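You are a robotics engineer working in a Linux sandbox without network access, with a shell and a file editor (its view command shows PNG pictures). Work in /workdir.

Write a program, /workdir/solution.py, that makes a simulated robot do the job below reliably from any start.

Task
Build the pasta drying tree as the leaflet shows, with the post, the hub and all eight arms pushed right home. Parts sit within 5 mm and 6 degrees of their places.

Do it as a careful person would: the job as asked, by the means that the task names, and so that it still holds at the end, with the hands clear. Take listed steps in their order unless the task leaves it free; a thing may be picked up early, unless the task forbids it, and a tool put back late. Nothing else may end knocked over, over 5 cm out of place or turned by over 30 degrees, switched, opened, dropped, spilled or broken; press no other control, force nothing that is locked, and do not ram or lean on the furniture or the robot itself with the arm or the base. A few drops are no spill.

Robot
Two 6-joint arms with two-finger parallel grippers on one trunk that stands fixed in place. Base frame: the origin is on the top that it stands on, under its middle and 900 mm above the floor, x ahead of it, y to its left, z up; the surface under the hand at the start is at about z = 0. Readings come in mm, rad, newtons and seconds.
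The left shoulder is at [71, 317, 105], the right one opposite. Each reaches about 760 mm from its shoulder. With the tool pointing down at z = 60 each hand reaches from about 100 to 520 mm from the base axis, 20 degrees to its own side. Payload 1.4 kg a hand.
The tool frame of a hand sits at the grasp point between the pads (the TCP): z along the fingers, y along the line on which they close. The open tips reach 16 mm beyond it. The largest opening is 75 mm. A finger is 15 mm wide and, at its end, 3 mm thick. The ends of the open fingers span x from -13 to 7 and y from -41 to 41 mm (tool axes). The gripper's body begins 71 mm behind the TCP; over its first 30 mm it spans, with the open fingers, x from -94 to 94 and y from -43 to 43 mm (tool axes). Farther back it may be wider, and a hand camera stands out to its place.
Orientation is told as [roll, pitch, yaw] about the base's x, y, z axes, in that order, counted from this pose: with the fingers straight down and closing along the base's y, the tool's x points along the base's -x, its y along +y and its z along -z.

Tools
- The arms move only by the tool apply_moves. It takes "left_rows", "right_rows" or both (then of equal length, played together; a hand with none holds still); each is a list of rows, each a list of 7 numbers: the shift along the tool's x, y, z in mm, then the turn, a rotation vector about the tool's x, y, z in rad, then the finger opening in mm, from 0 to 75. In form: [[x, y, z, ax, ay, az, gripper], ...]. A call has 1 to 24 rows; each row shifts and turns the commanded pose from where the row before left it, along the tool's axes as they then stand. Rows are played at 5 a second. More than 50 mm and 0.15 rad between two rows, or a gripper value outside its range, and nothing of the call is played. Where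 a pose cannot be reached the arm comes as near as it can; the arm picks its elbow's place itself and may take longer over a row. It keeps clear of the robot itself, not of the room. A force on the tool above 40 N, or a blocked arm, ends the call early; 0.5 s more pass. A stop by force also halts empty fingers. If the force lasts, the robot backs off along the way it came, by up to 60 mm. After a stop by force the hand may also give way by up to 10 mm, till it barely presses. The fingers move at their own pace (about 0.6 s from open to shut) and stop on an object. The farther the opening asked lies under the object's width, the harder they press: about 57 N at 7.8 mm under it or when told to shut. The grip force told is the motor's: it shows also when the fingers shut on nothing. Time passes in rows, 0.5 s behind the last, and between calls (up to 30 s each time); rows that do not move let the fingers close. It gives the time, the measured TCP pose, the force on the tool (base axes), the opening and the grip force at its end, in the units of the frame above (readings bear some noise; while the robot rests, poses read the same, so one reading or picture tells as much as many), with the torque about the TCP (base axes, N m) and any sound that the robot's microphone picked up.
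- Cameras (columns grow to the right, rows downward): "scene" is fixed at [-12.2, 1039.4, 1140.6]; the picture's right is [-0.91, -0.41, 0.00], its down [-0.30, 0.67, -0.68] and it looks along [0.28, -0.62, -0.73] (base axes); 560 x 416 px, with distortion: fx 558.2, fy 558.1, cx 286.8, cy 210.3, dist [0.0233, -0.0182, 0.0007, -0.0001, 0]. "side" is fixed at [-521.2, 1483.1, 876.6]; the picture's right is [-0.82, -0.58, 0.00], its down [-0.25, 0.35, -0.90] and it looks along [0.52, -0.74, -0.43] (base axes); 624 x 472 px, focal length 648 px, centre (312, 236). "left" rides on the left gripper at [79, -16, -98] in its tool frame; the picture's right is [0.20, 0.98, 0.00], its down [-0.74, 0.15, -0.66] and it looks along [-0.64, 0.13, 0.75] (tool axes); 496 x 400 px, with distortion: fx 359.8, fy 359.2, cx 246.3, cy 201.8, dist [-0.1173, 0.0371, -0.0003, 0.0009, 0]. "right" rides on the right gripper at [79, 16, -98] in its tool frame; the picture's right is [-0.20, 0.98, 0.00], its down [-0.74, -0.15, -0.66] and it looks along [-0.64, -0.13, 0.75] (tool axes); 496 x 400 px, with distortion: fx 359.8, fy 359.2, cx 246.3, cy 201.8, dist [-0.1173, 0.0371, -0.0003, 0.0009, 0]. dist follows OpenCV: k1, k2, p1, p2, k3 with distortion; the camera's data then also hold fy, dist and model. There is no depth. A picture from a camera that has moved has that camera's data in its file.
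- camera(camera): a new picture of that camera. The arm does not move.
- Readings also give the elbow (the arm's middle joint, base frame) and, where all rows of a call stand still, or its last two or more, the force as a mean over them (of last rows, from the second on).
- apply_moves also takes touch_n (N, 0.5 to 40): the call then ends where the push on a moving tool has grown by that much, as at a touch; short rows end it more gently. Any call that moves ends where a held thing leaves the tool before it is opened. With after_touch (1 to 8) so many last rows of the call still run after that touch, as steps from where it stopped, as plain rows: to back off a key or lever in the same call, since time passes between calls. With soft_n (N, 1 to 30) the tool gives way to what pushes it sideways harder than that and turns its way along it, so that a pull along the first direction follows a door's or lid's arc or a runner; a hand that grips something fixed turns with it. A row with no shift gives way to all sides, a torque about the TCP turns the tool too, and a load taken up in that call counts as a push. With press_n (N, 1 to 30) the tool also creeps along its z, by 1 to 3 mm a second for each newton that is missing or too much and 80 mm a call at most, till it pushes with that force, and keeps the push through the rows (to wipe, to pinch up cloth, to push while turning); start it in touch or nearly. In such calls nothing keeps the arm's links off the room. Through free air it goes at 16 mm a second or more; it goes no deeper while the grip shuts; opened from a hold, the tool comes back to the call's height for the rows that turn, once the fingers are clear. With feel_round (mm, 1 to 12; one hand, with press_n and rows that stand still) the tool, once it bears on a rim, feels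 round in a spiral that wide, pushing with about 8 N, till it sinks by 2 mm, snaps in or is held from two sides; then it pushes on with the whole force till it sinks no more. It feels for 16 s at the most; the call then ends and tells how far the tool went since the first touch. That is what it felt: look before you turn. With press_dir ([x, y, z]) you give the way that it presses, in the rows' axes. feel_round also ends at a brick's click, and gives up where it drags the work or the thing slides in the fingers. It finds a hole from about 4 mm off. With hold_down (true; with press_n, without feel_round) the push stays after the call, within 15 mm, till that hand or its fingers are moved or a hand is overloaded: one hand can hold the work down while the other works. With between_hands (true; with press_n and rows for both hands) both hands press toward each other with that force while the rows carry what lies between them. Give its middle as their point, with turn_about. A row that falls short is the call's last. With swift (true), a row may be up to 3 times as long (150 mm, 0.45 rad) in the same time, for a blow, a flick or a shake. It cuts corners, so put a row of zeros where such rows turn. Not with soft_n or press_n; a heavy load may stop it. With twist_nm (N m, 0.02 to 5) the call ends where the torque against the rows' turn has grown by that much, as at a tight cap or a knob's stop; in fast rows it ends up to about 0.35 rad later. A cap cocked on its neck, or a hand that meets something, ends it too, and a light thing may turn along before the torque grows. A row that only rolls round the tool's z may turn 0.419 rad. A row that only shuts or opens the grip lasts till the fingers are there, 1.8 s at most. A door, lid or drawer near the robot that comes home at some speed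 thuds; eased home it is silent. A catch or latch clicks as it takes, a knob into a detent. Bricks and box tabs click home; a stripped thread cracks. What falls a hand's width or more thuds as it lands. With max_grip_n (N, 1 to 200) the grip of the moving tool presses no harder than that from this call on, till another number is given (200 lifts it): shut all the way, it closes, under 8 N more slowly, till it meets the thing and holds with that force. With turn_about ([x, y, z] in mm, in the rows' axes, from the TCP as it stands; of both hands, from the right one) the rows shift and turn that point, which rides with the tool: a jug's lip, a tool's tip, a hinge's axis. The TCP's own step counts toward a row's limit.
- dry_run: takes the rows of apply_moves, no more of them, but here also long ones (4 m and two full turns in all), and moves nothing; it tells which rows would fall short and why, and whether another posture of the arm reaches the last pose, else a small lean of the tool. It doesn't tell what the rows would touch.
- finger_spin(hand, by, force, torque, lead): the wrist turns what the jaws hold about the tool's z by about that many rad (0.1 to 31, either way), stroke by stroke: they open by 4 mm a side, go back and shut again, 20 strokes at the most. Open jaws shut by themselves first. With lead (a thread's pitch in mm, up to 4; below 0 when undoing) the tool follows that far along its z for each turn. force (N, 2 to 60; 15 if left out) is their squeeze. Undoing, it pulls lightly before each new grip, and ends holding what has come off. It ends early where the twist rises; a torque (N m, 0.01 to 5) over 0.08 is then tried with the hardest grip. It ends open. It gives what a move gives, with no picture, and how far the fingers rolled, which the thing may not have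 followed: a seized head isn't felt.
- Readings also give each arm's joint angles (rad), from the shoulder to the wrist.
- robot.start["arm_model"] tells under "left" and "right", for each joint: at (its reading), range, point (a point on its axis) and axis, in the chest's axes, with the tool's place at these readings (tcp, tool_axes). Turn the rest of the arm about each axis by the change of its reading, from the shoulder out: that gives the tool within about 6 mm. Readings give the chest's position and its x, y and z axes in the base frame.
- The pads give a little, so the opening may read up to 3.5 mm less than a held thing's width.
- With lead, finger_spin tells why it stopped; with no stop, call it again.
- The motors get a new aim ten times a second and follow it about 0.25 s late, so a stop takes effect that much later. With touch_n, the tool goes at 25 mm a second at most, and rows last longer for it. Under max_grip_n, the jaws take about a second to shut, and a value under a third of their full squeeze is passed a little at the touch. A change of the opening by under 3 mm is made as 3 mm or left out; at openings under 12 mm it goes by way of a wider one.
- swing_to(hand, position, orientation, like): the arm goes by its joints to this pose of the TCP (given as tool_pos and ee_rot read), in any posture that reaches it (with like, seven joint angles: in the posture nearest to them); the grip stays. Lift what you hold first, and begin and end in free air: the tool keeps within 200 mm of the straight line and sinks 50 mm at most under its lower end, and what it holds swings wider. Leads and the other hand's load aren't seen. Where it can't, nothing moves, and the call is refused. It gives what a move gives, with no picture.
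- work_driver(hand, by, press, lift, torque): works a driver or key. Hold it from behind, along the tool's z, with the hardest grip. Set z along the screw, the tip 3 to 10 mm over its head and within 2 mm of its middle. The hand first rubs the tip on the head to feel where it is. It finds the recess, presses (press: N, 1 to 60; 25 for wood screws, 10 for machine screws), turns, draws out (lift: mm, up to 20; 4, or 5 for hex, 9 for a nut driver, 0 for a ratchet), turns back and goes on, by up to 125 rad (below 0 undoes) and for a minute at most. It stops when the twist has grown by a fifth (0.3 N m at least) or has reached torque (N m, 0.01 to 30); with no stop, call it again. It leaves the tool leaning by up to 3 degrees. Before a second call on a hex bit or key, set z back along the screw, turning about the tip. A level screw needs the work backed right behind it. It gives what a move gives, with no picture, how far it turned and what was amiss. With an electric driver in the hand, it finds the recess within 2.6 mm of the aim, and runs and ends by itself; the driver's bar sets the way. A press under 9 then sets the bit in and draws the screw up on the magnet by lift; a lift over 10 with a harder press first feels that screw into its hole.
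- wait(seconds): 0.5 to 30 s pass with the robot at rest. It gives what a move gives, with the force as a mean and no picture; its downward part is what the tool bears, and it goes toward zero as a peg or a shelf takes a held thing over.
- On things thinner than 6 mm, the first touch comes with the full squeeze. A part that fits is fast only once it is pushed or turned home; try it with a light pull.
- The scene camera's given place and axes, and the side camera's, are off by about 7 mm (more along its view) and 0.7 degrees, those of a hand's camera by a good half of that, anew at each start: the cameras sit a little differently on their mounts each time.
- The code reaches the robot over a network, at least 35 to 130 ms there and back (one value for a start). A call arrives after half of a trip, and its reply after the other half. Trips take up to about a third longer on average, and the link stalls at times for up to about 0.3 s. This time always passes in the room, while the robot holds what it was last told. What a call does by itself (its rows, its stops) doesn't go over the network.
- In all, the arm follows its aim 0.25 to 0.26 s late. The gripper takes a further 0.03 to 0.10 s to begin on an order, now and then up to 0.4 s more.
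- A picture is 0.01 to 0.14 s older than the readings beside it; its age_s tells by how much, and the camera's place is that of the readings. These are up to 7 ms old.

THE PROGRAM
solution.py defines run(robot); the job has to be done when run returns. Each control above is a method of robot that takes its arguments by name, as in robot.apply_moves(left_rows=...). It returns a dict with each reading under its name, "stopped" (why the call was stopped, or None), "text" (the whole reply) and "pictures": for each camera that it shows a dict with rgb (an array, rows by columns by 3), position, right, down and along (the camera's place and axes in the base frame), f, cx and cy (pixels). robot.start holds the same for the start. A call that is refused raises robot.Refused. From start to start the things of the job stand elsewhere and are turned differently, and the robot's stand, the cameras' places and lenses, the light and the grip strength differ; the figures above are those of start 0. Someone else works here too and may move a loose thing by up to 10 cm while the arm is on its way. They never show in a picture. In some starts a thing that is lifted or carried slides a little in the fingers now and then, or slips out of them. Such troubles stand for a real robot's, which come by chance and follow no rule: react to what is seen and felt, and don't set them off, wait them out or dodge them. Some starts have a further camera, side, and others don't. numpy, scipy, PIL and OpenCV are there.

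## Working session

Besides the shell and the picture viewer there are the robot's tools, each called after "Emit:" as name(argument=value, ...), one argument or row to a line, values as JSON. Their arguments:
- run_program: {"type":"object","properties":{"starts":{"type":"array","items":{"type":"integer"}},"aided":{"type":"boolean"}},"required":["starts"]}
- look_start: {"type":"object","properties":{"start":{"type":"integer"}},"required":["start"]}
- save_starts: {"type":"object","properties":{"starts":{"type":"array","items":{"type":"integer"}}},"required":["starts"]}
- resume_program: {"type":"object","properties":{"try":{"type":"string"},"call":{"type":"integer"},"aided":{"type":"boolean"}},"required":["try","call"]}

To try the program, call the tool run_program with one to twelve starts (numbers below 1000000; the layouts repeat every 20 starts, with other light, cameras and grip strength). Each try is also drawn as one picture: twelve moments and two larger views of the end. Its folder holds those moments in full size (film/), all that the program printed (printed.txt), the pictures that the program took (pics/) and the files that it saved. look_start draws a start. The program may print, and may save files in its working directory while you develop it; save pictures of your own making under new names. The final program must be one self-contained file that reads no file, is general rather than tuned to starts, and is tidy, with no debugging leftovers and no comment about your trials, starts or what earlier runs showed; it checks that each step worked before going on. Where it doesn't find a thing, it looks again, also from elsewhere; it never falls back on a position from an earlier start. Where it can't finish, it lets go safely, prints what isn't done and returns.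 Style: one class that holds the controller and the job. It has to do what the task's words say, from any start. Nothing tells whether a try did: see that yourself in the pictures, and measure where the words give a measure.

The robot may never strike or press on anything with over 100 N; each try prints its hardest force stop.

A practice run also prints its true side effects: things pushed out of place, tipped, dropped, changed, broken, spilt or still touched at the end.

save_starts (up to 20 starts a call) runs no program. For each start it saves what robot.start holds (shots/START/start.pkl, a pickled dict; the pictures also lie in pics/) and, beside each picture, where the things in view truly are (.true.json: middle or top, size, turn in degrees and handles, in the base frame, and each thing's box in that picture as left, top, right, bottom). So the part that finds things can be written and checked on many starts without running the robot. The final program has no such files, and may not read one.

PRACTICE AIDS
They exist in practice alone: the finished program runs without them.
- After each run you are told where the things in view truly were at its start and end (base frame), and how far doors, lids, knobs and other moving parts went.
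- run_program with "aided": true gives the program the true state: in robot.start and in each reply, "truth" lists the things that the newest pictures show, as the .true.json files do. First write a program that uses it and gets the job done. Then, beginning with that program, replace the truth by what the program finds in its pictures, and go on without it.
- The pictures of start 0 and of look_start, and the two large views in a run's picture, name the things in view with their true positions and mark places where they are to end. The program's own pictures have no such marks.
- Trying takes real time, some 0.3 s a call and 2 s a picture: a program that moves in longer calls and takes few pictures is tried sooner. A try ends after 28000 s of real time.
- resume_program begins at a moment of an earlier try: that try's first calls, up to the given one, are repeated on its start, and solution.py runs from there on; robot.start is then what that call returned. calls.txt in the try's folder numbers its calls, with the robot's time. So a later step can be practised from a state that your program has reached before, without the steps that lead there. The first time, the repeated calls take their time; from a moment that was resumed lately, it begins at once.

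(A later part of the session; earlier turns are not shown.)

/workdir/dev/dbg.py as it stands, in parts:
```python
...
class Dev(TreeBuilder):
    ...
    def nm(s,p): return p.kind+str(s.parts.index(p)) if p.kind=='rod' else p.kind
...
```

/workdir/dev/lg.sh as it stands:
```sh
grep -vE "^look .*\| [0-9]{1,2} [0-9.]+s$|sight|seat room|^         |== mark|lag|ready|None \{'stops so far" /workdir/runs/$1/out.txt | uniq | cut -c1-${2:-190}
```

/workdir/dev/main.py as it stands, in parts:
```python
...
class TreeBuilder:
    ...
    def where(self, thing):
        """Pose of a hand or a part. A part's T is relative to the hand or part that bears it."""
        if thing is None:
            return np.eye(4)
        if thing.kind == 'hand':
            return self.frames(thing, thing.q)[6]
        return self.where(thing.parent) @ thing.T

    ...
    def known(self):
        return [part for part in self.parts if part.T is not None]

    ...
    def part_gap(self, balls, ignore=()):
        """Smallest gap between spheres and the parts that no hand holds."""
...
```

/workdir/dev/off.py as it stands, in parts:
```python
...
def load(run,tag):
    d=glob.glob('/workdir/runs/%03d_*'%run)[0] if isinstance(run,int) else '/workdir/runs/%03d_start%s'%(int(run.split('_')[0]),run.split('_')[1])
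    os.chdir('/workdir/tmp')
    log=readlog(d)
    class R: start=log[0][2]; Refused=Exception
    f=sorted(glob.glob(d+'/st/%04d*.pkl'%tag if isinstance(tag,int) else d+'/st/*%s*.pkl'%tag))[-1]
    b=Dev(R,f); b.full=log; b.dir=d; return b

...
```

View /workdir/tmp/m.png

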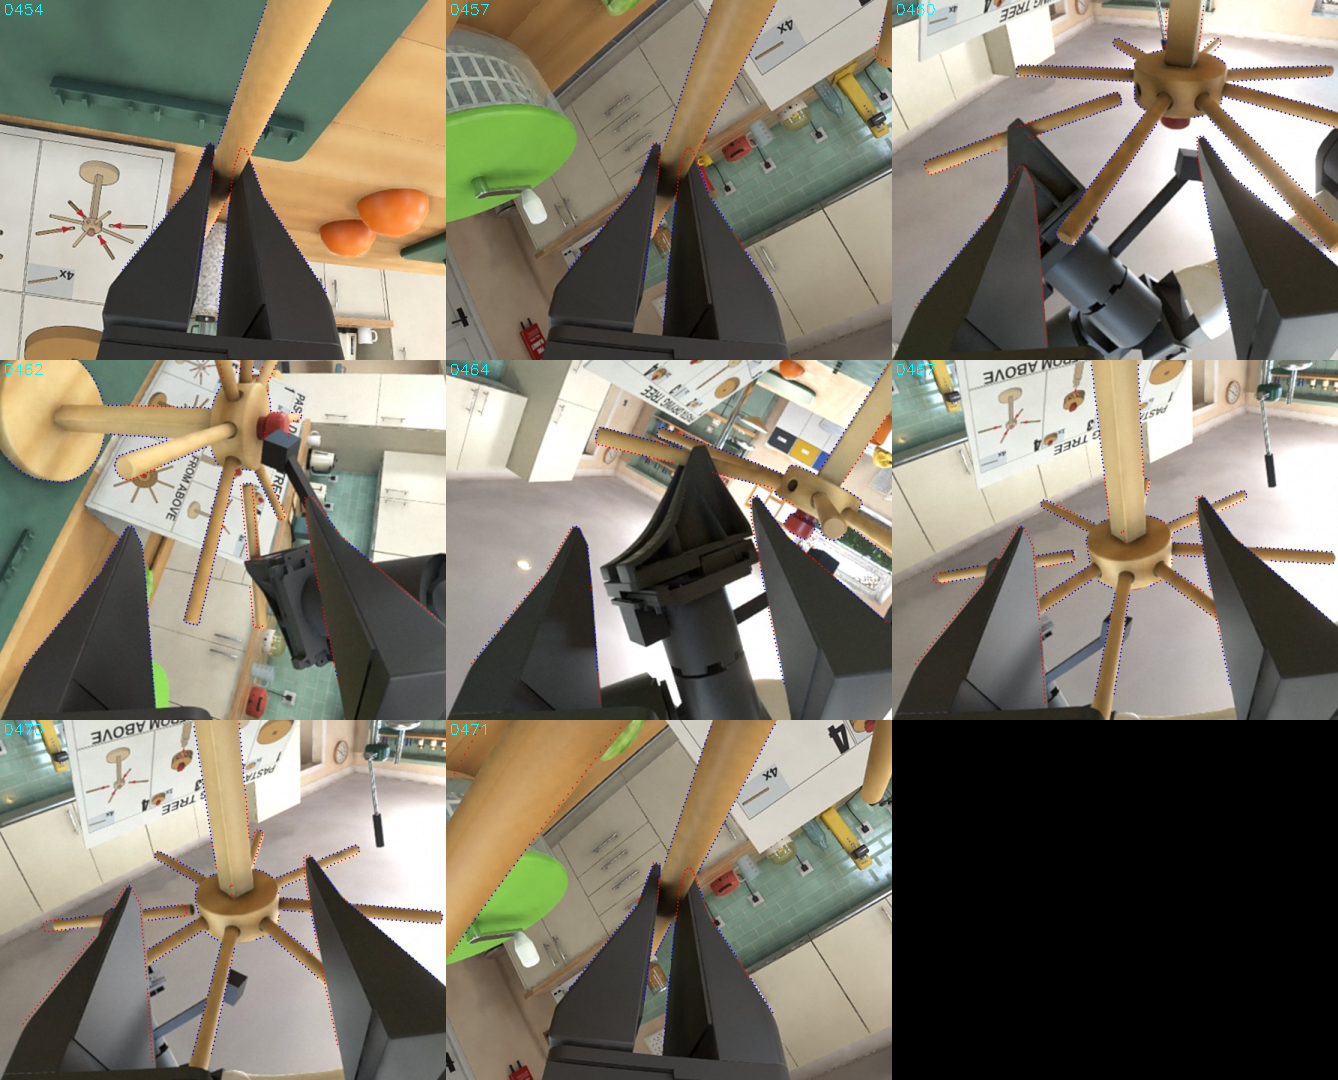

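```bash
cd /workdir/dev; cat > an14.py <<'E'
from off import *
run=sys.argv[1]
for n in map(int,sys.argv[2:]):
    b=load(run,n-1)
    for a in b.arms:
        out=[]
        for k,balls in enumerate(b.balls(a,a.q)[1:]):
            g=[(float(b.part_gap(x[None],[q for q in b.parts if q is not p])),b.nm(p),i) for p in b.known() if p.parent not in b.arms for i,x in enumerate(balls)]
            m=min(g); out.append('%s %.0f %s #%d/%d'%('upper fore wrist hand'.split()[k],m[0],m[1],m[2],len(balls)))
        print(n,a.name,np.degrees(a.q).round(0),out)
    t=[(x['name'].split()[-1],x['centre'],x.get('yaw'),x.get('tilt')) for x in b.full[n][2].get('truth') or [] if x['name'][-4:] in('foot',' hub')]
    print('    ',t,b.where(b.hub)[:3,3])
print([(b.nm(p.part),k) for k,p in enumerate(b.places) if p.part])
E
python an14.py 35_52 454 457 460 462 467 470 506 509; grep -c . ../runs/035_start52/calls.txt; ls ../runs/035_start52/film
```

```text
454 left [ 46. -68.  70.  66. -16.  41.] ['upper 57 rod3 #4/7', 'fore 66 rod3 #0/11', 'wrist 99 foot #0/6', 'hand 99 foot #0/81']
454 right [ -85. -120.  106.   74.    0.   -0.] ['upper 99 foot #0/7', 'fore 99 foot #0/11', 'wrist 99 foot #0/6', 'hand 99 foot #0/64']
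     [('hub', [368.0, 195.0, 284.0], -89.0, 0)] [363.21 205.58 253.67]
457 left [-40. -64.  28.  83.  30.  15.] ['upper -10 rod7 #5/7', 'fore 10 rod7 #0/11', 'wrist 99 foot #0/6', 'hand 21 hub #4/81']
457 right [ -85. -120.  106.   74.    0.   -0.] ['upper 99 foot #0/7', 'fore 99 foot #0/11', 'wrist 99 foot #0/6', 'hand 99 foot #0/64']
     [('hub', [373.0, 191.0, 285.0], -86.0, 2), ('foot', [368.0, 195.0, 21.0], -88.0, 0)] [363.22 205.58 253.67]
460 left [-40. -64.  28.  83.  30.  15.] ['upper -11 rod7 #5/7', 'fore 9 rod7 #0/11', 'wrist 99 foot #0/6', 'hand 21 hub #4/81']
460 right [  32. -102.  121.  -19.   36.  -10.] ['upper 99 foot #0/7', 'fore 99 foot #0/11', 'wrist 99 foot #0/6', 'hand 27 rod9 #34/64']
     [('hub', [374.0, 188.0, 285.0], -87.0, 2), ('foot', [368.0, 195.0, 21.0], -88.0, 0)] [363.14 205.5  254.04]
462 left [-40. -64.  28.  83.  30.  15.] ['upper -4 rod7 #5/7', 'fore 13 rod7 #0/11', 'wrist 99 foot #0/6', 'hand 15 hub #64/81']
462 right [  39. -108.   92.   40.   29.   74.] ['upper 99 foot #0/7', 'fore 99 foot #0/11', 'wrist 99 foot #0/6', 'hand 33 rod8 #30/64']
     [('hub', [374.0, 188.0, 285.0], -87.0, 2), ('foot', [369.0, 195.0, 21.0], -88.0, 0)] [364.02 203.1  252.44]
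467 left [-40. -64.  28.  83.  30.  15.] ['upper -2 rod7 #5/7', 'fore 15 rod7 #0/11', 'wrist 99 foot #0/6', 'hand 16 hub #64/81']
467 right [ 72. -92. 125. -27. -28.  -1.] ['upper 99 foot #0/7', 'fore 99 foot #0/11', 'wrist 77 rod8 #5/6', 'hand 23 rod8 #15/64']
     [('hub', [374.0, 188.0, 285.0], -87.0, 2), ('foot', [369.0, 195.0, 21.0], -88.0, 0)] [363.21 202.64 252.56]
470 left [-40. -65.  32.  83.  33.  13.] ['upper 5 rod7 #5/7', 'fore 19 rod7 #0/11', 'wrist 99 foot #0/6', 'hand 5 hub #64/81']
470 right [ 72. -92. 125. -27. -28.  -1.] ['upper 99 foot #0/7', 'fore 99 foot #0/11', 'wrist 78 rod8 #5/6', 'hand 23 rod8 #41/64']
     [('hub', [380.0, 194.0, 284.0], -84.0, 0), ('foot', [379.0, 194.0, 21.0], -85.0, 0)] [363.94 203.58 252.24]
506 left [-34. -60.  17.  94.  18.  10.] ['upper 4 rod7 #5/7', 'fore 10 rod7 #0/11', 'wrist 99 foot #0/6', 'hand 16 hub #4/81']
506 right [ -84. -120.  106.   74.   -0.    0.] ['upper 99 foot #0/7', 'fore 99 foot #0/11', 'wrist 99 foot #0/6', 'hand 99 foot #0/64']
     [('hub', [388.0, 196.0, 285.0], -79.0, 2), ('foot', [390.0, 197.0, 21.0], -82.0, 0)] [363.87 205.37 253.67]
509 left [-34. -60.  16.  94.  18.  10.] ['upper 4 rod7 #5/7', 'fore 10 rod7 #0/11', 'wrist 99 foot #0/6', 'hand 17 hub #4/81']
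509 right [ 17. -91. 113. -28.  59.  -4.] ['upper 99 foot #0/7', 'fore 99 foot #0/11', 'wrist 99 foot #0/6', 'hand 37 rod9 #47/64']
     [('hub', [389.0, 197.0, 284.0], -79.0, 2), ('foot', [390.0, 197.0, 21.0], -82.0, 0)] [364.03 205.51 253.67]
[('post', 0), ('hub', 1), ('rod10', 2), ('rod4', 3), ('rod6', 4), ('rod3', 5), ('rod7', 6), ('rod8', 7), ('rod9', 8)]
932
00_0s.png
01_51s.png
02_102s.png
03_148s.png
04_236s.png
05_383s.png
06_598s.png
07_782s.png
08_970s.png
09_1143s.png
10_1409s.png
11_1667s.png
```

```bash
cd /workdir; for s in 28 21 50 24; do echo == $s; grep -B9 -A7 "^Setback" runs/035_start$s/out.txt | cut -c1-175; done; for s in 28 49 21 50 36 38 24; do echo == $s; sh dev/lg.sh 035_start$s 150 | grep -E "^look|again|TRUE|dry" ; done
```

```text
== 28
look 42 r post:0.0   | 0 0.7s
   ready [ 0.35  0.32 22.77]
         [('post', [276.0, 269.0, 168.0], -180.0, 0), ('foot', [275.0, 270.0, 21.0], -90.0, 0)]
   lag [ 3.31 11.65 19.77] [ 3.82  9.91 20.23] True True
         [('post', [276.0, 276.0, 164.0], 180.0, 3), ('foot', [275.0, 270.0, 21.0], -90.0, 0)]
   lag [ 3.16 13.59 20.69] [ 2.98 12.31 21.05] True True
         [('post', [275.0, 277.0, 164.0], 180.0, 3), ('foot', [275.0, 270.0, 21.0], -90.0, 0)]
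   seat room 40.458980625077714
   ! 56 None {'left hand out of reach, approached as far as the arm can': 'row 14 (row 14: the arm would meet the other arm; short by 8.0 mm and 0.052 rad)'}
Setback: the move was stopped: out of reach.
== mark 57 job t 173.0
   seat room 40.46325425039067
   dry left : row 1, 2, 3, 4, 5, 6, 7, 8, 9, 10, 11, 12, 13, 14, 15, 16, 17, 18, 19, 20, 21, 22 (row 1: the arm would meet the other arm; short by 21.0 mm and 0.122 rad; anoth
look 61 r post:0.2   | 0 0.6s
look 63 l foot:2.2 post:2.1 hub:2.6 rod3:2.3 rod4:2.3   | 5 1.1s
   sight [ 0.59 -0.79 -0.18] 1 1.54 [ 1.55 -4.08 90.23]
look 65 l foot:3.8 post:1.3 hub:4.9 rod7:2.9   | 24 0.9s
== 21
   sight [ 0.63 -0.77 -0.07] 2 1.05 [0.   0.23 1.98]
look 82 l foot:0.5 post:0.6 hub:0.6   | 2 0.7s
   sight [ 0.09 -0.99 -0.07] 3 1.05 [-0.08  0.17  1.99]
look 84 l foot:1.8 post:1.5 hub:2.3 rod4:2.0   | 5 0.8s
   sight [ 0.91 -0.28 -0.3 ] 4 1.05 [-0.02  0.22  1.98]
look 86 l foot:1.2 post:1.0 hub:1.4   | 1 0.7s
   sight [ 0.78  0.45 -0.43] 5 1.05 [-0.02  0.23  1.99]
look 88 l foot:1.3 post:1.0 hub:1.7   | 3 0.7s
   sight [ 0.32 -0.83 -0.45] 6 1.05 [0.02 0.17 1.83]
Setback: the post and its place are not seen well enough.
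== mark 89 job t 242.2
   lag [-0.24  1.48  2.24] [1.33 5.58 1.84] True True
         [('post', [355.0, 188.0, 144.0], -1.0, 1), ('foot', [355.0, 190.0, 21.0], -91.0, 0)]
== mark 95 job t 254.1
look 96 l foot:4.5 post:4.4 hub:0.1   | 10 0.8s
look 99 r foot:0.9 post:1.7 hub:1.1   | 1 0.9s
   inspect 0 2 1.7 0.47 0
== 50
look 306 r rod7:0.6 rod8:0.1   | 0 0.5s
   seat room 14.47722321997454
look 308 r rod7:0.3   | 0 0.4s
look 311 l post:0.4 hub:0.3 rod4:0.3 rod6:0.3 rod7:1.6 rod9:0.7 rod10:0.4   | 8 1.1s
   sight [0.96 0.19 0.22] 1 0.9 [-0.22 -0.03 50.79]
look 313 l hub:0.5 rod6:0.3 rod7:1.9 rod9:0.5 rod10:0.4   | 12 0.7s
   sight [ 0.45 -0.57 -0.69] 2 0.43 [ 0.14 -0.93 51.53]
look 317 l hub:0.1 rod6:0.1 rod7:0.3 rod9:0.1 rod10:0.1   | 3 0.9s
look 318 r rod7:0.2   | 0 0.5s
Setback: the rod does not come into line.
== mark 326 job t 854.9
   seat room 14.54680682793127
look 330 r rod7:0.3   | 0 0.5s
look 333 l hub:1.0 rod6:0.6 rod7:1.6 rod10:1.0   | 4 1.0s
   sight [ 0.35 -0.73 -0.58] 1 0.69 [-4.46  2.34 47.17]
look 336 l foot:0.4 post:0.4 hub:0.5 rod7:0.9 rod9:0.9 rod10:0.7   | 3 1.0s
   sight [0.9  0.31 0.29] 2 0.35 [-4.39  2.31 46.91]
== 24
   inspect 0 2 1.3 0.69 0
         [('post', [364.0, 194.0, 144.0], -89.0, 180), ('foot', [364.0, 194.0, 21.0], -89.0, 0)]
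== mark 63 job t 167.6
job hub 2 [464.31 366.37   7.96] place 1 left [ 0.  0. 53.] [ 0.77  0.   -0.64] -0.77 38.4
look 66 l foot:1.6 hub:1.3 rod3:2.1   | 12 0.8s
look 68 l foot:0.8 hub:1.2 rod3:1.0   | 5 0.8s
look 73 l hub:1.1   | 0 1.0s
   seat room 36.909095955923675
   ! 74 stopped in row 8 (left hand): the held thing left the tool; the commanded pose is now the measured one {'stopped in row 8 (left hand)': 'the held thing left the tool; 
Setback: the move was stopped: stopped in row 8 (left hand): the held thing left the tool; the commanded pose is now the measured one.
== mark 75 job t 189.5
look 78 l foot:0.8 hub:new rod3:0.8 rod4:0.8 rod5:0.9   | 2 2.0s
   TRUE new place drying tree hub [449.0, 336.0, 38.0] 129.0 0
job hub 2 [446.24 347.14   8.21] place 1 left [ 0.  0. 53.] [ 0.77  0.   -0.64] -0.77 38.8
look 82 l foot:0.5 hub:1.4 rod3:1.3   | 8 0.9s
look 84 l foot:0.7 hub:1.1 rod3:0.9   | 13 1.0s
look 89 l hub:0.6 rod3:0.3   | 1 1.1s
== 28
   dry left : row 1, 2, 3, 4, 5, 6, 7, 8, 9, 10, 11, 12, 13, 14, 15, 16, 17, 18, 19, 20, 21, 22 (row 1: the arm would meet the other arm; short by 21.
   TRUE new place drying tree foot [355.0, 216.0, 21.0] -90.0 0
job again rod 4 left 50.77907872103372
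look 425 l foot:3.4 hub:1.4 rod3:2.5 rod4:2.4 rod8:1.1 rod9:3.4 rod10:1.5   | 15-rod9 9 3.4s
look 472 r foot:0.2 hub:0.1 rod3:0.1 rod4:1.0 rod5:0.1 rod7:0.1 rod8:0.2 rod9:0.1 rod10:0.2   | 1-rod4 1 3.6s
job again rod 5 left 15.067378437113632
look 502 r post:2.2 hub:1.7 rod9:3.7 rod10:4.6   | 13-rod10 2 2.3s
look 508 r foot:1.1 hub:1.2 rod3:2.3 rod4:2.8 rod9:0.8 rod10:0.8  ABSENT ['rod5', 'rod7'] | 16-rod5,rod7 7-rod5,rod7 2-rod7 2-rod7 0-rod5 0-rod5 7.9s
== 49
   TRUE new place drying tree foot [357.0, 204.0, 21.0] -89.0 0
look 288 r post:1.4 hub:1.5 rod4:1.1 rod6:1.4 rod7:2.8 rod10:0.9   | 10-rod7 3 2.7s
   dry left : row 17, 18, 19, 20 (row 17: the arm would meet the other arm; short by 5.0 mm and 0.035 rad; another posture of the arm reaches the last
job again rod 3 left 21.631000606174858
look 521 l hub:1.0 rod3:1.9 rod5:0.9 rod10:1.0   | 4-rod10 4 3.2s
look 526 r hub:2.1 rod3:2.2 rod4:1.2 rod6:2.7 rod7:2.4 rod8:2.6 rod9:2.7 rod10:2.5   | 7-rod9 6 3.0s
job again rod 3 left 21.63097726556262
look 575 r post:0.6 hub:1.1 rod3:2.7 rod5:1.1 rod8:1.2 rod10:1.5   | 1-rod3 2 3.9s
job again rod 6 left 6.761540768291629
== 21
   TRUE new place drying tree foot [353.0, 185.0, 21.0] -91.0 0
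job again post 0 right 71.93372423887362
look 337 l post:1.6 hub:1.8 rod6:2.4 rod7:1.7 rod9:2.3 rod10:1.9   | 9-rod6 2 2.6s
look 457 r foot:0.8 post:1.3 hub:1.8 rod4:3.3 rod5:2.8 rod6:2.4 rod7:1.5 rod9:2.5 rod10:1.2   | 23-rod5 5 3.0s
== 50
   TRUE new place drying tree foot [362.0, 184.0, 21.0] -90.0 0
look 141 l rod4:0.2 rod5:0.2 rod6:0.8  ABSENT ['rod3'] | 1-rod3 0 1.9s
look 292 r foot:3.3 hub:3.3 rod6:3.0 rod9:10.3 rod10:1.3   | 14-rod9 9 2.5s
look 442 r foot:3.2 post:2.8 rod5:2.3 rod6:2.4 rod7:2.3 rod8:2.0 rod9:2.7 rod10:1.9   | 10-rod5 5 3.3s
== 36
   TRUE new place drying tree foot [367.0, 196.0, 21.0] -90.0 0
look 337 l hub:1.6 rod3:3.9 rod6:2.7 rod8:3.5 rod9:1.5 rod10:1.4   | 13-rod9 14 2.9s
== 38
   TRUE new place drying tree foot [365.0, 220.0, 21.0] -91.0 0
job again rod 2 right 17.44357989009459
look 315 r foot:1.7 post:1.6 hub:1.7 rod3:1.2 rod4:1.8 rod7:1.4 rod8:2.1 rod9:2.4   | 6-rod9 6 2.8s
look 480 l foot:0.5 post:0.8 hub:1.3 rod3:1.1 rod4:1.6 rod5:1.2 rod6:0.2 rod7:1.4 rod9:1.3   | 2-rod5 1 3.8s
== 24
   TRUE new place drying tree foot [364.0, 194.0, 21.0] -89.0 0
   TRUE new place drying tree hub [449.0, 336.0, 38.0] 129.0 0
look 225 l post:0.5 rod4:8.9   | 3-rod4 3 2.1s
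job again rod 4 left 45.021447166097374
look 369 r post:1.9 hub:1.3 rod5:3.1 rod7:1.7 rod8:1.5 rod9:2.9  ABSENT ['rod4'] | 49-rod4 4 3 4.3s
look 388 r post:1.2 hub:1.4 rod3:1.2 rod4:2.5 rod7:1.2 rod9:1.3   | 1-rod4 2 3.2s
```

```bash
cd /workdir; wc -l src/*.py; cat src/0_head.py src/1_kin.py
```

```text
  203 src/0_head.py
  182 src/1_kin.py
  448 src/2_vis.py
  245 src/3_move.py
  572 src/4_job.py
 1650 total
"""Builds the pasta drying tree: post into foot, hub onto post, a cross of arms, then four more.

The robot's readings are some degrees off, so one Kalman filter holds the errors of both robot
arms and the poses of all parts, and fits the parts' outlines to every hand-camera picture. One
hand puts a part in while the other hand's camera watches it. The tree's arms are called rods
here. Lengths are in mm, angles in rad.
"""
import re
from types import SimpleNamespace

import cv2
import numpy as np
from numpy import pi, radians
from numpy.linalg import inv, norm
from scipy.optimize import linear_sum_assignment
from scipy.spatial.transform import Rotation

X, Y, Z = np.eye(3)
Rec = type('Rec', (SimpleNamespace,), {'__eq__': object.__eq__})  # a record, equal to itself alone


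def pose(R=np.eye(3), p=(0, 0, 0)):
    """4 x 4 transform; like the helpers below it also takes stacks."""
    R, p = np.asarray(R, float), np.asarray(p, float)
    T = np.zeros(np.broadcast_shapes(R.shape[:-2], p.shape[:-1]) + (4, 4))
    T[..., :3, :3], T[..., :3, 3], T[..., 3, 3] = R, p, 1
    return T


def shift(p):
    return pose(p=p)


def spin(axis, angle):
    """Turn about X, Y or Z."""
    k = int(np.argmax(axis))
    i, j = (k + 1) % 3, (k + 2) % 3
    T = np.zeros(np.shape(angle) + (4, 4))
    T[..., k, k] = T[..., 3, 3] = 1
    T[..., i, i] = T[..., j, j] = np.cos(angle)
    T[..., j, i], T[..., i, j] = np.sin(angle), -np.sin(angle)
    return T


def twist(v):
    """Transform from a shift and a rotation vector."""
    v = np.array(v, float)
    return pose(Rotation.from_rotvec(v[..., 3:]).as_matrix(), v[..., :3])


def untwist(T):
    return np.concatenate([T[..., :3, 3], Rotation.from_matrix(T[..., :3, :3]).as_rotvec()], -1)


def screw(T):
    """Maps a small twist in frame T to the same motion in the base frame."""
    R = T[:3, :3]
    return np.block([[R, np.cross(np.eye(3), T[:3, 3]) @ R], [np.zeros((3, 3)), R]])


def carry(T, points):
    return np.asarray(points, float) @ T[..., :3, :3].swapaxes(-1, -2) + T[..., None, :3, 3]


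def unit(v):
    return v / (norm(v, axis=-1, keepdims=True) + 1e-12)


def wrap(angle, period=2 * pi):
    return (angle + period / 2) % period - period / 2


def gather(records, *keys):
    return [np.concatenate([getattr(record, key) for record in records]) for key in keys]


def beads(a, b, radius):
    """Spheres (x, y, z, radius) strung from a to b."""
    n = int(np.ceil(norm(np.subtract(b, a)) / max(1.1 * radius, 10))) + 1
    return np.c_[np.linspace(a, b, n), np.full(n, radius)]


def carry_balls(T, balls):
    radii = np.broadcast_to(balls[:, 3:], T.shape[:-2] + (len(balls), 1))
    return np.concatenate([carry(T, balls[:, :3]), radii], -1)


def ring(radius, z, n):
    a = np.arange(n) * 2 * pi / n
    return np.c_[radius * np.cos(a), radius * np.sin(a), np.full(n, z)]


def square(half, z):
    return np.array([[half, half, z], [-half, half, z], [-half, -half, z], [half, -half, z]])


def disc(radius, z0, z1, bevel, n=48):
    """Corners of a cylinder with rounded rims."""
    steps = [(bevel, 0), (0.3 * bevel, 0.3 * bevel), (0, bevel)]
    return np.vstack([ring(radius - a, z, n) for a, b in steps for z in (z0 + b, z1 - b)])


def bar(half, z0, z1, bevel):
    """Corners of a square bar with bevelled edges."""
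    low = half - bevel
    return np.vstack([square(1, z + s * dz) * [a, b, 1] for z, s in ((z0, 1), (z1, -1))
                      for a, b, dz in ((low, low, 0), (half, low, bevel), (low, half, bevel))])


def bar_grips(depth, alongs):
    """Tool poses on a bar that lies with its x up."""
    along, pitch, flip = np.reshape(np.meshgrid(alongs, np.arange(-45, 46, 7.5), (0, pi)), (3, -1))
    return shift(depth * X + np.outer(along, Z)) @ spin(Y, -pi / 2 - radians(pitch)) @ spin(Z, flip)


def knob_grips():
    heading, pitch = radians(np.reshape(np.meshgrid(np.arange(0, 45, 7.5), (45, 50, 55, 60)), (2, -1)))
    return shift(53 * Z) @ spin(Z, heading) @ spin(Y, pi - pitch)


DOWN = spin(Y, pi)

# The kit. Each part goes into its seat along its own -z, by its depth, with the point lead ahead.
# It is sighted hover out of its seat, and under its push the hand and the tree yield by give.
BOARD = 8.0
FOOT_HEIGHT = 26.0
SHOULDER, TENON = 110.0, 20.0
HUB_RADIUS, HUB_HEIGHT, HOLE_LEVEL, HOLE_DEPTH = 40.0, 34.0, 18.4, 22.0
KNOB_LEVEL = 51.0
ROD_HALF = 85.0
DROOP = radians(2.8)  # of a rod that rests in its hole
HOLE_FRAMES = (spin(Z, np.arange(8) * pi / 4) @ shift([HUB_RADIUS, 0, HOLE_LEVEL])
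               @ spin(Y, radians(82)))
RACK_RAILS = np.vstack([beads([-6, -30, z], [-6, 30, z], 9.5) for z in (-55, 55)])  # about a rod
KIT = {
    'foot': Rec(solids=[('wood', disc(80, 0, FOOT_HEIGHT, 2, 96))],
                holes=[(shift(FOOT_HEIGHT * Z), square(8.3, -0.6))],
                hull=[(80, 0, FOOT_HEIGHT)], balls=np.c_[ring(66, 13, 24), np.full(24, 14)], lead=0),
    'post': Rec(solids=[('wood', bar(12, -SHOULDER, SHOULDER, 1.1)),
                        ('wood', bar(8.2, SHOULDER, SHOULDER + TENON, 0.8)),
                        ('wood', bar(8.2, -SHOULDER - TENON, -SHOULDER, 0.8))],
                holes=[], hull=[(15, -130, 130)], balls=beads(-117 * Z, 117 * Z, 15),
                grips=bar_grips(6.5, (-30, -15, 0, 15, 30)), width=24, opening=55,
                lead=-SHOULDER - TENON, depth=TENON, hover=95, give=4),
    'hub': Rec(solids=[('wood', disc(HUB_RADIUS, 0, HUB_HEIGHT, 2.2)),
                       ('red', np.vstack([ring(11, 42, 32), disc(15, 44, 60, 2.8, 32)])),
                       ('mask', disc(11, HUB_HEIGHT, 43, 0, 12))],
               holes=[(T, ring(6.25, -1.8, 16)) for T in HOLE_FRAMES] + [(DOWN, square(8.3, -0.6))],
               hull=[(HUB_RADIUS, 0, HUB_HEIGHT), (15, HUB_HEIGHT, 60)],
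               balls=np.c_[ring(24, 17, 8), np.full(8, 19)],
               grips=knob_grips(), width=30, opening=55, lead=0, depth=TENON, hover=42, give=4),
    'rod': Rec(solids=[('wood', disc(6, -ROD_HALF, ROD_HALF, 1.5, 24))],
               holes=[], hull=[(6, -ROD_HALF, ROD_HALF)], balls=beads(-80 * Z, 80 * Z, 7),
               grips=bar_grips(5, (-12, 0, 12, 24, 36)), width=12, opening=42,
               lead=-ROD_HALF, depth=HOLE_DEPTH, hover=44, give=7),
}

# The robot.
WORKPLACE = np.array([365, 195, BOARD])  # where both hands reach and see all round the tree
JOINTS = [0, 1, 3, 4, 5, 6]
AXES = [Z, Y, Y, Y, Z, X]
LEVERS = np.array([400, 450, 350, 240, 170, 110.0])  # mm of hand travel per rad
MASSES = [(1, 1.24, [132, 0, 0]), (2, 0.85, [126, 0, 0]), (3, 0.46, [52, 0, 30]),
          (4, 0.35, [25, 0, 0]), (6, 0.65, [-38, 0, -85])]  # frame, kg, centre
# Sections of a finger: x from, x to, inner and outer face (from the opening), z.
FINGER = [(-5.6, 6.5, 0.2, 3.0, 16), (-28.8, 6.8, 0.8, 7.6, -11.2), (-62, 7, 3.3, 23.5, -50),
          (-80, 8, 3.3, 26, -71)]
# Spread of an arm's errors. Per joint: offset, give per N m, play under gravity, play by the
# way it last moved, and a rest that changes with posture. Then base, camera mount, edge bias.
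ARM_ERRORS = np.r_[radians([1.2, 1.2, 1.2, 2.2, 2.2, 2.2]),
                   radians([0.05, 0.08, 0.08, 0.2, 0.35, 0.6]), radians([0.15] * 6),
                   radians([0.05] * 6), radians([0.05, 0.05, 0.05, 0.12, 0.12, 0.12]),
                   [8] * 3, radians([0.6] * 3), 2.6, 2.6, 4.2, radians([0.25] * 3), 0.2]
USUAL_ERRORS = np.r_[np.zeros(6), radians([0, 0.04, 0.04, 0.45, 0.75, 0.3]),
                     radians([0, 0, 0, 0.1, 0.15, 0.05]), radians([-0.09, -0.04, 0, 0, 0, -0.02]),
                     np.zeros(19)]
DRIFT, BASE, MOUNT, BIAS = np.arange(24, 30), np.arange(30, 36), np.arange(36, 42), 42


class TreeBuilder:
    """The controller and the job."""

    def __init__(self, robot):
        self.robot = robot
        self.rng = np.random.default_rng(0)
        self.size = 0
        self.left, self.right = self.arms = [self.make_arm(name) for name in ('left', 'right')]
        kinds = ['foot', 'post', 'hub'] + ['rod'] * 8
        self.parts = [Rec(kind=kind, slots=self.reserve(6), T=None, parent=None, last=None, origin=None,
                          absent=0) for kind in kinds]
        self.foot, self.post, self.hub, *self.rods = self.parts
        self.places, self.job, self.shunned = self.make_places(), None, []
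        self.cov = np.zeros((self.size, self.size))
        for arm in self.arms:
            self.cov[arm.slots, arm.slots] = ARM_ERRORS ** 2
        self.bench = np.array([[0, -250], [450, 620.0]])  # corners of the area free of clutter
        self.note(robot.start)

    def reserve(self, n):
        """Indices of n new entries in the filter's state."""
        self.size += n
        return np.arange(self.size - n, self.size)

    # ---------------------------------------------------------------- kinematics

    def make_arm(self, name):
        """Link lengths, joint limits and collision spheres from the robot's own arm model."""
        start = self.robot.start
        model = {key: np.array(value) for key, value in start['arm_model'][name].items()}
        chest = pose(np.array(start['chest axes']).T, start['chest position'])
        point = carry(chest, model['point'][JOINTS])
        axis = unit(model['axis'][JOINTS] @ chest[:3, :3].T)
        tool = chest @ twist(untwist(pose(model['tool_axes'].T, model['tcp'])))
        wrist = point[5] + axis[5] * ((point[4] - point[5]) @ axis[5])
        lengths = [norm((point[1] - point[0])[:2]), norm(point[2] - point[1]),
                   norm(point[3] - point[2]), norm(wrist - point[3]), 0]
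        flange = spin(Y, pi / 2) @ shift((tool[:3, 3] - wrist) @ tool[:3, :3])
        links = [shift([*point[0][:2], point[1][2]])] + [shift(d * X) for d in lengths] + [flange]
        arm = Rec(name=name, kind='hand', links=links, slots=self.reserve(len(ARM_ERRORS)),
                  errors=USUAL_ERRORS.copy(), way=np.zeros(6), trim=np.zeros(6), grip=75.0, held=None,
                  barred=[])
        q = self.solve(arm, tool)
        frames = self.chain(arm, q)
        sign = np.sign([frames[k][:3, :3] @ AXES[k] @ axis[k] for k in range(6)])
        arm.limits = np.sort(q + sign * (model['range'][JOINTS].T - model['at'][JOINTS]), 0)
        arm.limits[0, 2] = radians(8)  # the elbow stays bent one way
        arm.limits[:, 4] = radians([-78, 78])  # near the wrist's singular pose the readings go astray
        upper, fore, hand = lengths[1:4]
        knee = [14, 0, 58]
        arm.balls = [beads([0, 0, -85], [15, 0, 0], 45), beads(40 * X, upper * X, 38),
                     np.vstack([beads(0 * X, knee, 42), beads(knee, fore * X, 34)]),
                     np.vstack([beads(-12 * Y, 12 * Y, 36), beads(35 * X, hand * X, 36),
                                beads([hand, 0, 45], [hand, 0, 62], 37)])]
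        reading = self.reading(start, name)
        arm.lens = inv(reading) @ self.camera_pose(start['pictures'][name])
        arm.q = arm.goal = arm.sent = self.solve(arm, reading)
        return arm

    @staticmethod
    def reading(reply, name):
        turn = Rotation.from_euler('xyz', reply[name + '_ee_rot']).as_matrix()
        return pose(turn, reply[name + '_tool_pos']) @ DOWN

    @staticmethod
    def camera_pose(picture):
        axes = np.array([picture['right'], picture['down'], picture['along']]).T
        return twist(untwist(pose(axes, picture['position'])))

    @staticmethod
    def chain(arm, q, T=np.eye(4)):
        """Frames of the six links and the tool of a flawless arm."""
        frames = []
        for k in range(6):
            T = T @ arm.links[k] @ spin(AXES[k], q[..., k])
            frames.append(T)
        return frames + [T @ arm.links[6]]

    @staticmethod
    def solve(arm, T):
        """Joint angles of a flawless arm; out of reach, the elbow comes out straight."""
        wrist = T @ inv(arm.links[6])
        x, y, z = np.moveaxis(wrist[..., :3, 3] - arm.links[0][:3, 3], -1, 0)
        azimuth = np.arctan2(y, x)
        R = spin(Z, -azimuth) @ wrist
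        yaw, pitch = np.arcsin(R[..., 1, 0].clip(-1, 1)), np.arctan2(-R[..., 2, 0], R[..., 0, 0])
        offset, upper, fore, hand = (link[0, 3] for link in arm.links[1:5])
        r, z = np.hypot(x, y) - offset - hand * np.cos(pitch), z + hand * np.sin(pitch)
        bend = np.arccos(np.clip((r * r + z * z - upper ** 2 - fore ** 2) / (2 * upper * fore), -1, 1))
        lift = -np.arctan2(z, r) - np.arctan2(fore * np.sin(bend), upper + fore * np.cos(bend))
        R = spin(Z, -yaw) @ spin(Y, -pitch) @ R
        roll = np.arctan2(R[..., 2, 1], R[..., 1, 1])
        return np.stack([azimuth, lift, bend, pitch - lift - bend, yaw, roll], -1)

    @staticmethod
    def torques(frames, point, force):
        """Joint torques (N m) from a force at a point."""
        return np.stack([(np.cross(point - F[..., :3, 3], force) * (F[..., :3, :3] @ a)).sum(-1)
                         for F, a in zip(frames, AXES)], -1) / 1000

    def error_terms(self, arm, q):
        """What the five kinds of joint error are multiplied by."""
        frames = self.chain(arm, q)
        torque = sum(
            self.torques(frames, carry(frames[k], [centre])[..., 0, :], -9.81 * mass * Z)
            * (np.arange(6) <= k) for k, mass, centre in MASSES)
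        return np.stack(np.broadcast_arrays(1.0, torque, np.tanh(torque / 0.05), arm.way, 1.0), -2)

    def joint_errors(self, arm, q):
        return (self.error_terms(arm, q) * arm.errors[:30].reshape(5, 6)).sum(-2)

    @staticmethod
    def base(arm):
        return arm.links[0] @ twist(arm.errors[BASE]) @ inv(arm.links[0])

    def frames(self, arm, q):
        """Where the links and the tool truly are at the reading q."""
        return self.chain(arm, q + self.joint_errors(arm, q), self.base(arm))

    def aim(self, arm, T):
        """The reading at which the tool truly is at T."""
        q = self.solve(arm, inv(self.base(arm)) @ T)
        return q - self.joint_errors(arm, q - self.joint_errors(arm, q))

    @staticmethod
    def slack(arm, q):
        """Room left: in half degrees to the nearest joint limit, and in mm to full stretch.
        The wrist also keeps ahead of the base's axis."""
        lengths = [link[0, 3] for link in arm.links[1:5]]
        ahead = lengths[0] + np.cos(np.cumsum(q[..., 1:4], -1)) @ lengths[1:]
        stretch = (lengths[1] + lengths[2]) * (1 - np.cos(q[..., 2] / 2)) - 1.3
        angle = np.minimum(q - arm.limits[0], arm.limits[1] - q).min(-1)
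        return np.minimum.reduce([2 * np.degrees(angle), stretch, 0.4 * (ahead - 30)])

    # ---------------------------------------------------------------- the filter

    def where(self, thing):
        """Pose of a hand or a part. A part's T is relative to the hand or part that bears it."""
        if thing is None:
            return np.eye(4)
        if thing.kind == 'hand':
            return self.frames(thing, thing.q)[6]
        return self.where(thing.parent) @ thing.T

    def eye(self, arm):
        return self.where(arm) @ self.mount(arm)

    @staticmethod
    def mount(arm):
        return arm.lens @ twist(arm.errors[MOUNT])

    def motion(self, thing):
        """How a hand or part moves with each entry of the state (6 x size)."""
        if thing is not None and thing.kind != 'hand':
            G = self.motion(thing.parent)
            G[:, thing.slots] += screw(self.where(thing))
            return G
        G = np.zeros((6, self.size))
        if thing is not None:
            joints = np.array([screw(F)[:, 3:] @ a for F, a in zip(self.frames(thing, thing.q), AXES)])
            G[:, thing.slots[:30]] = np.tile(joints.T, 5) * self.error_terms(thing, thing.q).ravel()
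            G[:, thing.slots[BASE]] = screw(thing.links[0])
        return G

    def nudge(self, step):
        for arm in self.arms:
            arm.errors = arm.errors + step[arm.slots]
        for part in self.known():
            part.T = part.T @ twist(step[part.slots])

    def known(self):
        return [part for part in self.parts if part.T is not None]

    def put(self, part, parent, T, mm, degrees):
        """Starts a part afresh at T on its parent, with this spread along and about its axes."""
        part.parent, part.T = parent, T
        self.cov[part.slots] = self.cov[:, part.slots] = 0
        self.loosen(part, mm, degrees)

    def attach(self, part, parent, turn=np.eye(4)):
        """Lets another hand or part bear a part. A turn renames the axes of a symmetric part."""
        T = self.where(part) @ turn
        A = np.eye(self.size)
        A[part.slots] = inv(screw(T)) @ (self.motion(part) - self.motion(parent))
        self.cov = A @ self.cov @ A.T
        part.parent, part.T = parent, inv(self.where(parent)) @ T

    def loosen(self, part, mm, degrees, about=np.eye(4)):
        """Allows for the part having moved, along and about the axes of a frame on it."""
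        spread = screw(about) * np.r_[np.ones(3) * mm, np.ones(3) * radians(degrees)]
        self.cov[np.ix_(part.slots, part.slots)] += spread @ spread.T

    def note(self, reply):
        """Takes in new readings. An arm that has moved forgets its posture-bound error."""
        self.reply = reply
        for arm in self.arms:
            q = self.solve(arm, self.reading(reply, arm.name))
            keep = np.exp(-norm(q - arm.q) / 0.8)
            slots = arm.slots[DRIFT]
            self.cov[slots] *= keep
            self.cov[:, slots] *= keep
            self.cov[slots, slots] += (1 - keep ** 2) * ARM_ERRORS[DRIFT] ** 2
            arm.errors[DRIFT] *= keep
            arm.way = np.clip(arm.way + (q - arm.q) / radians(0.15), -1, 1)
            arm.q, arm.width = q, reply[arm.name + '_gripper_width']
```

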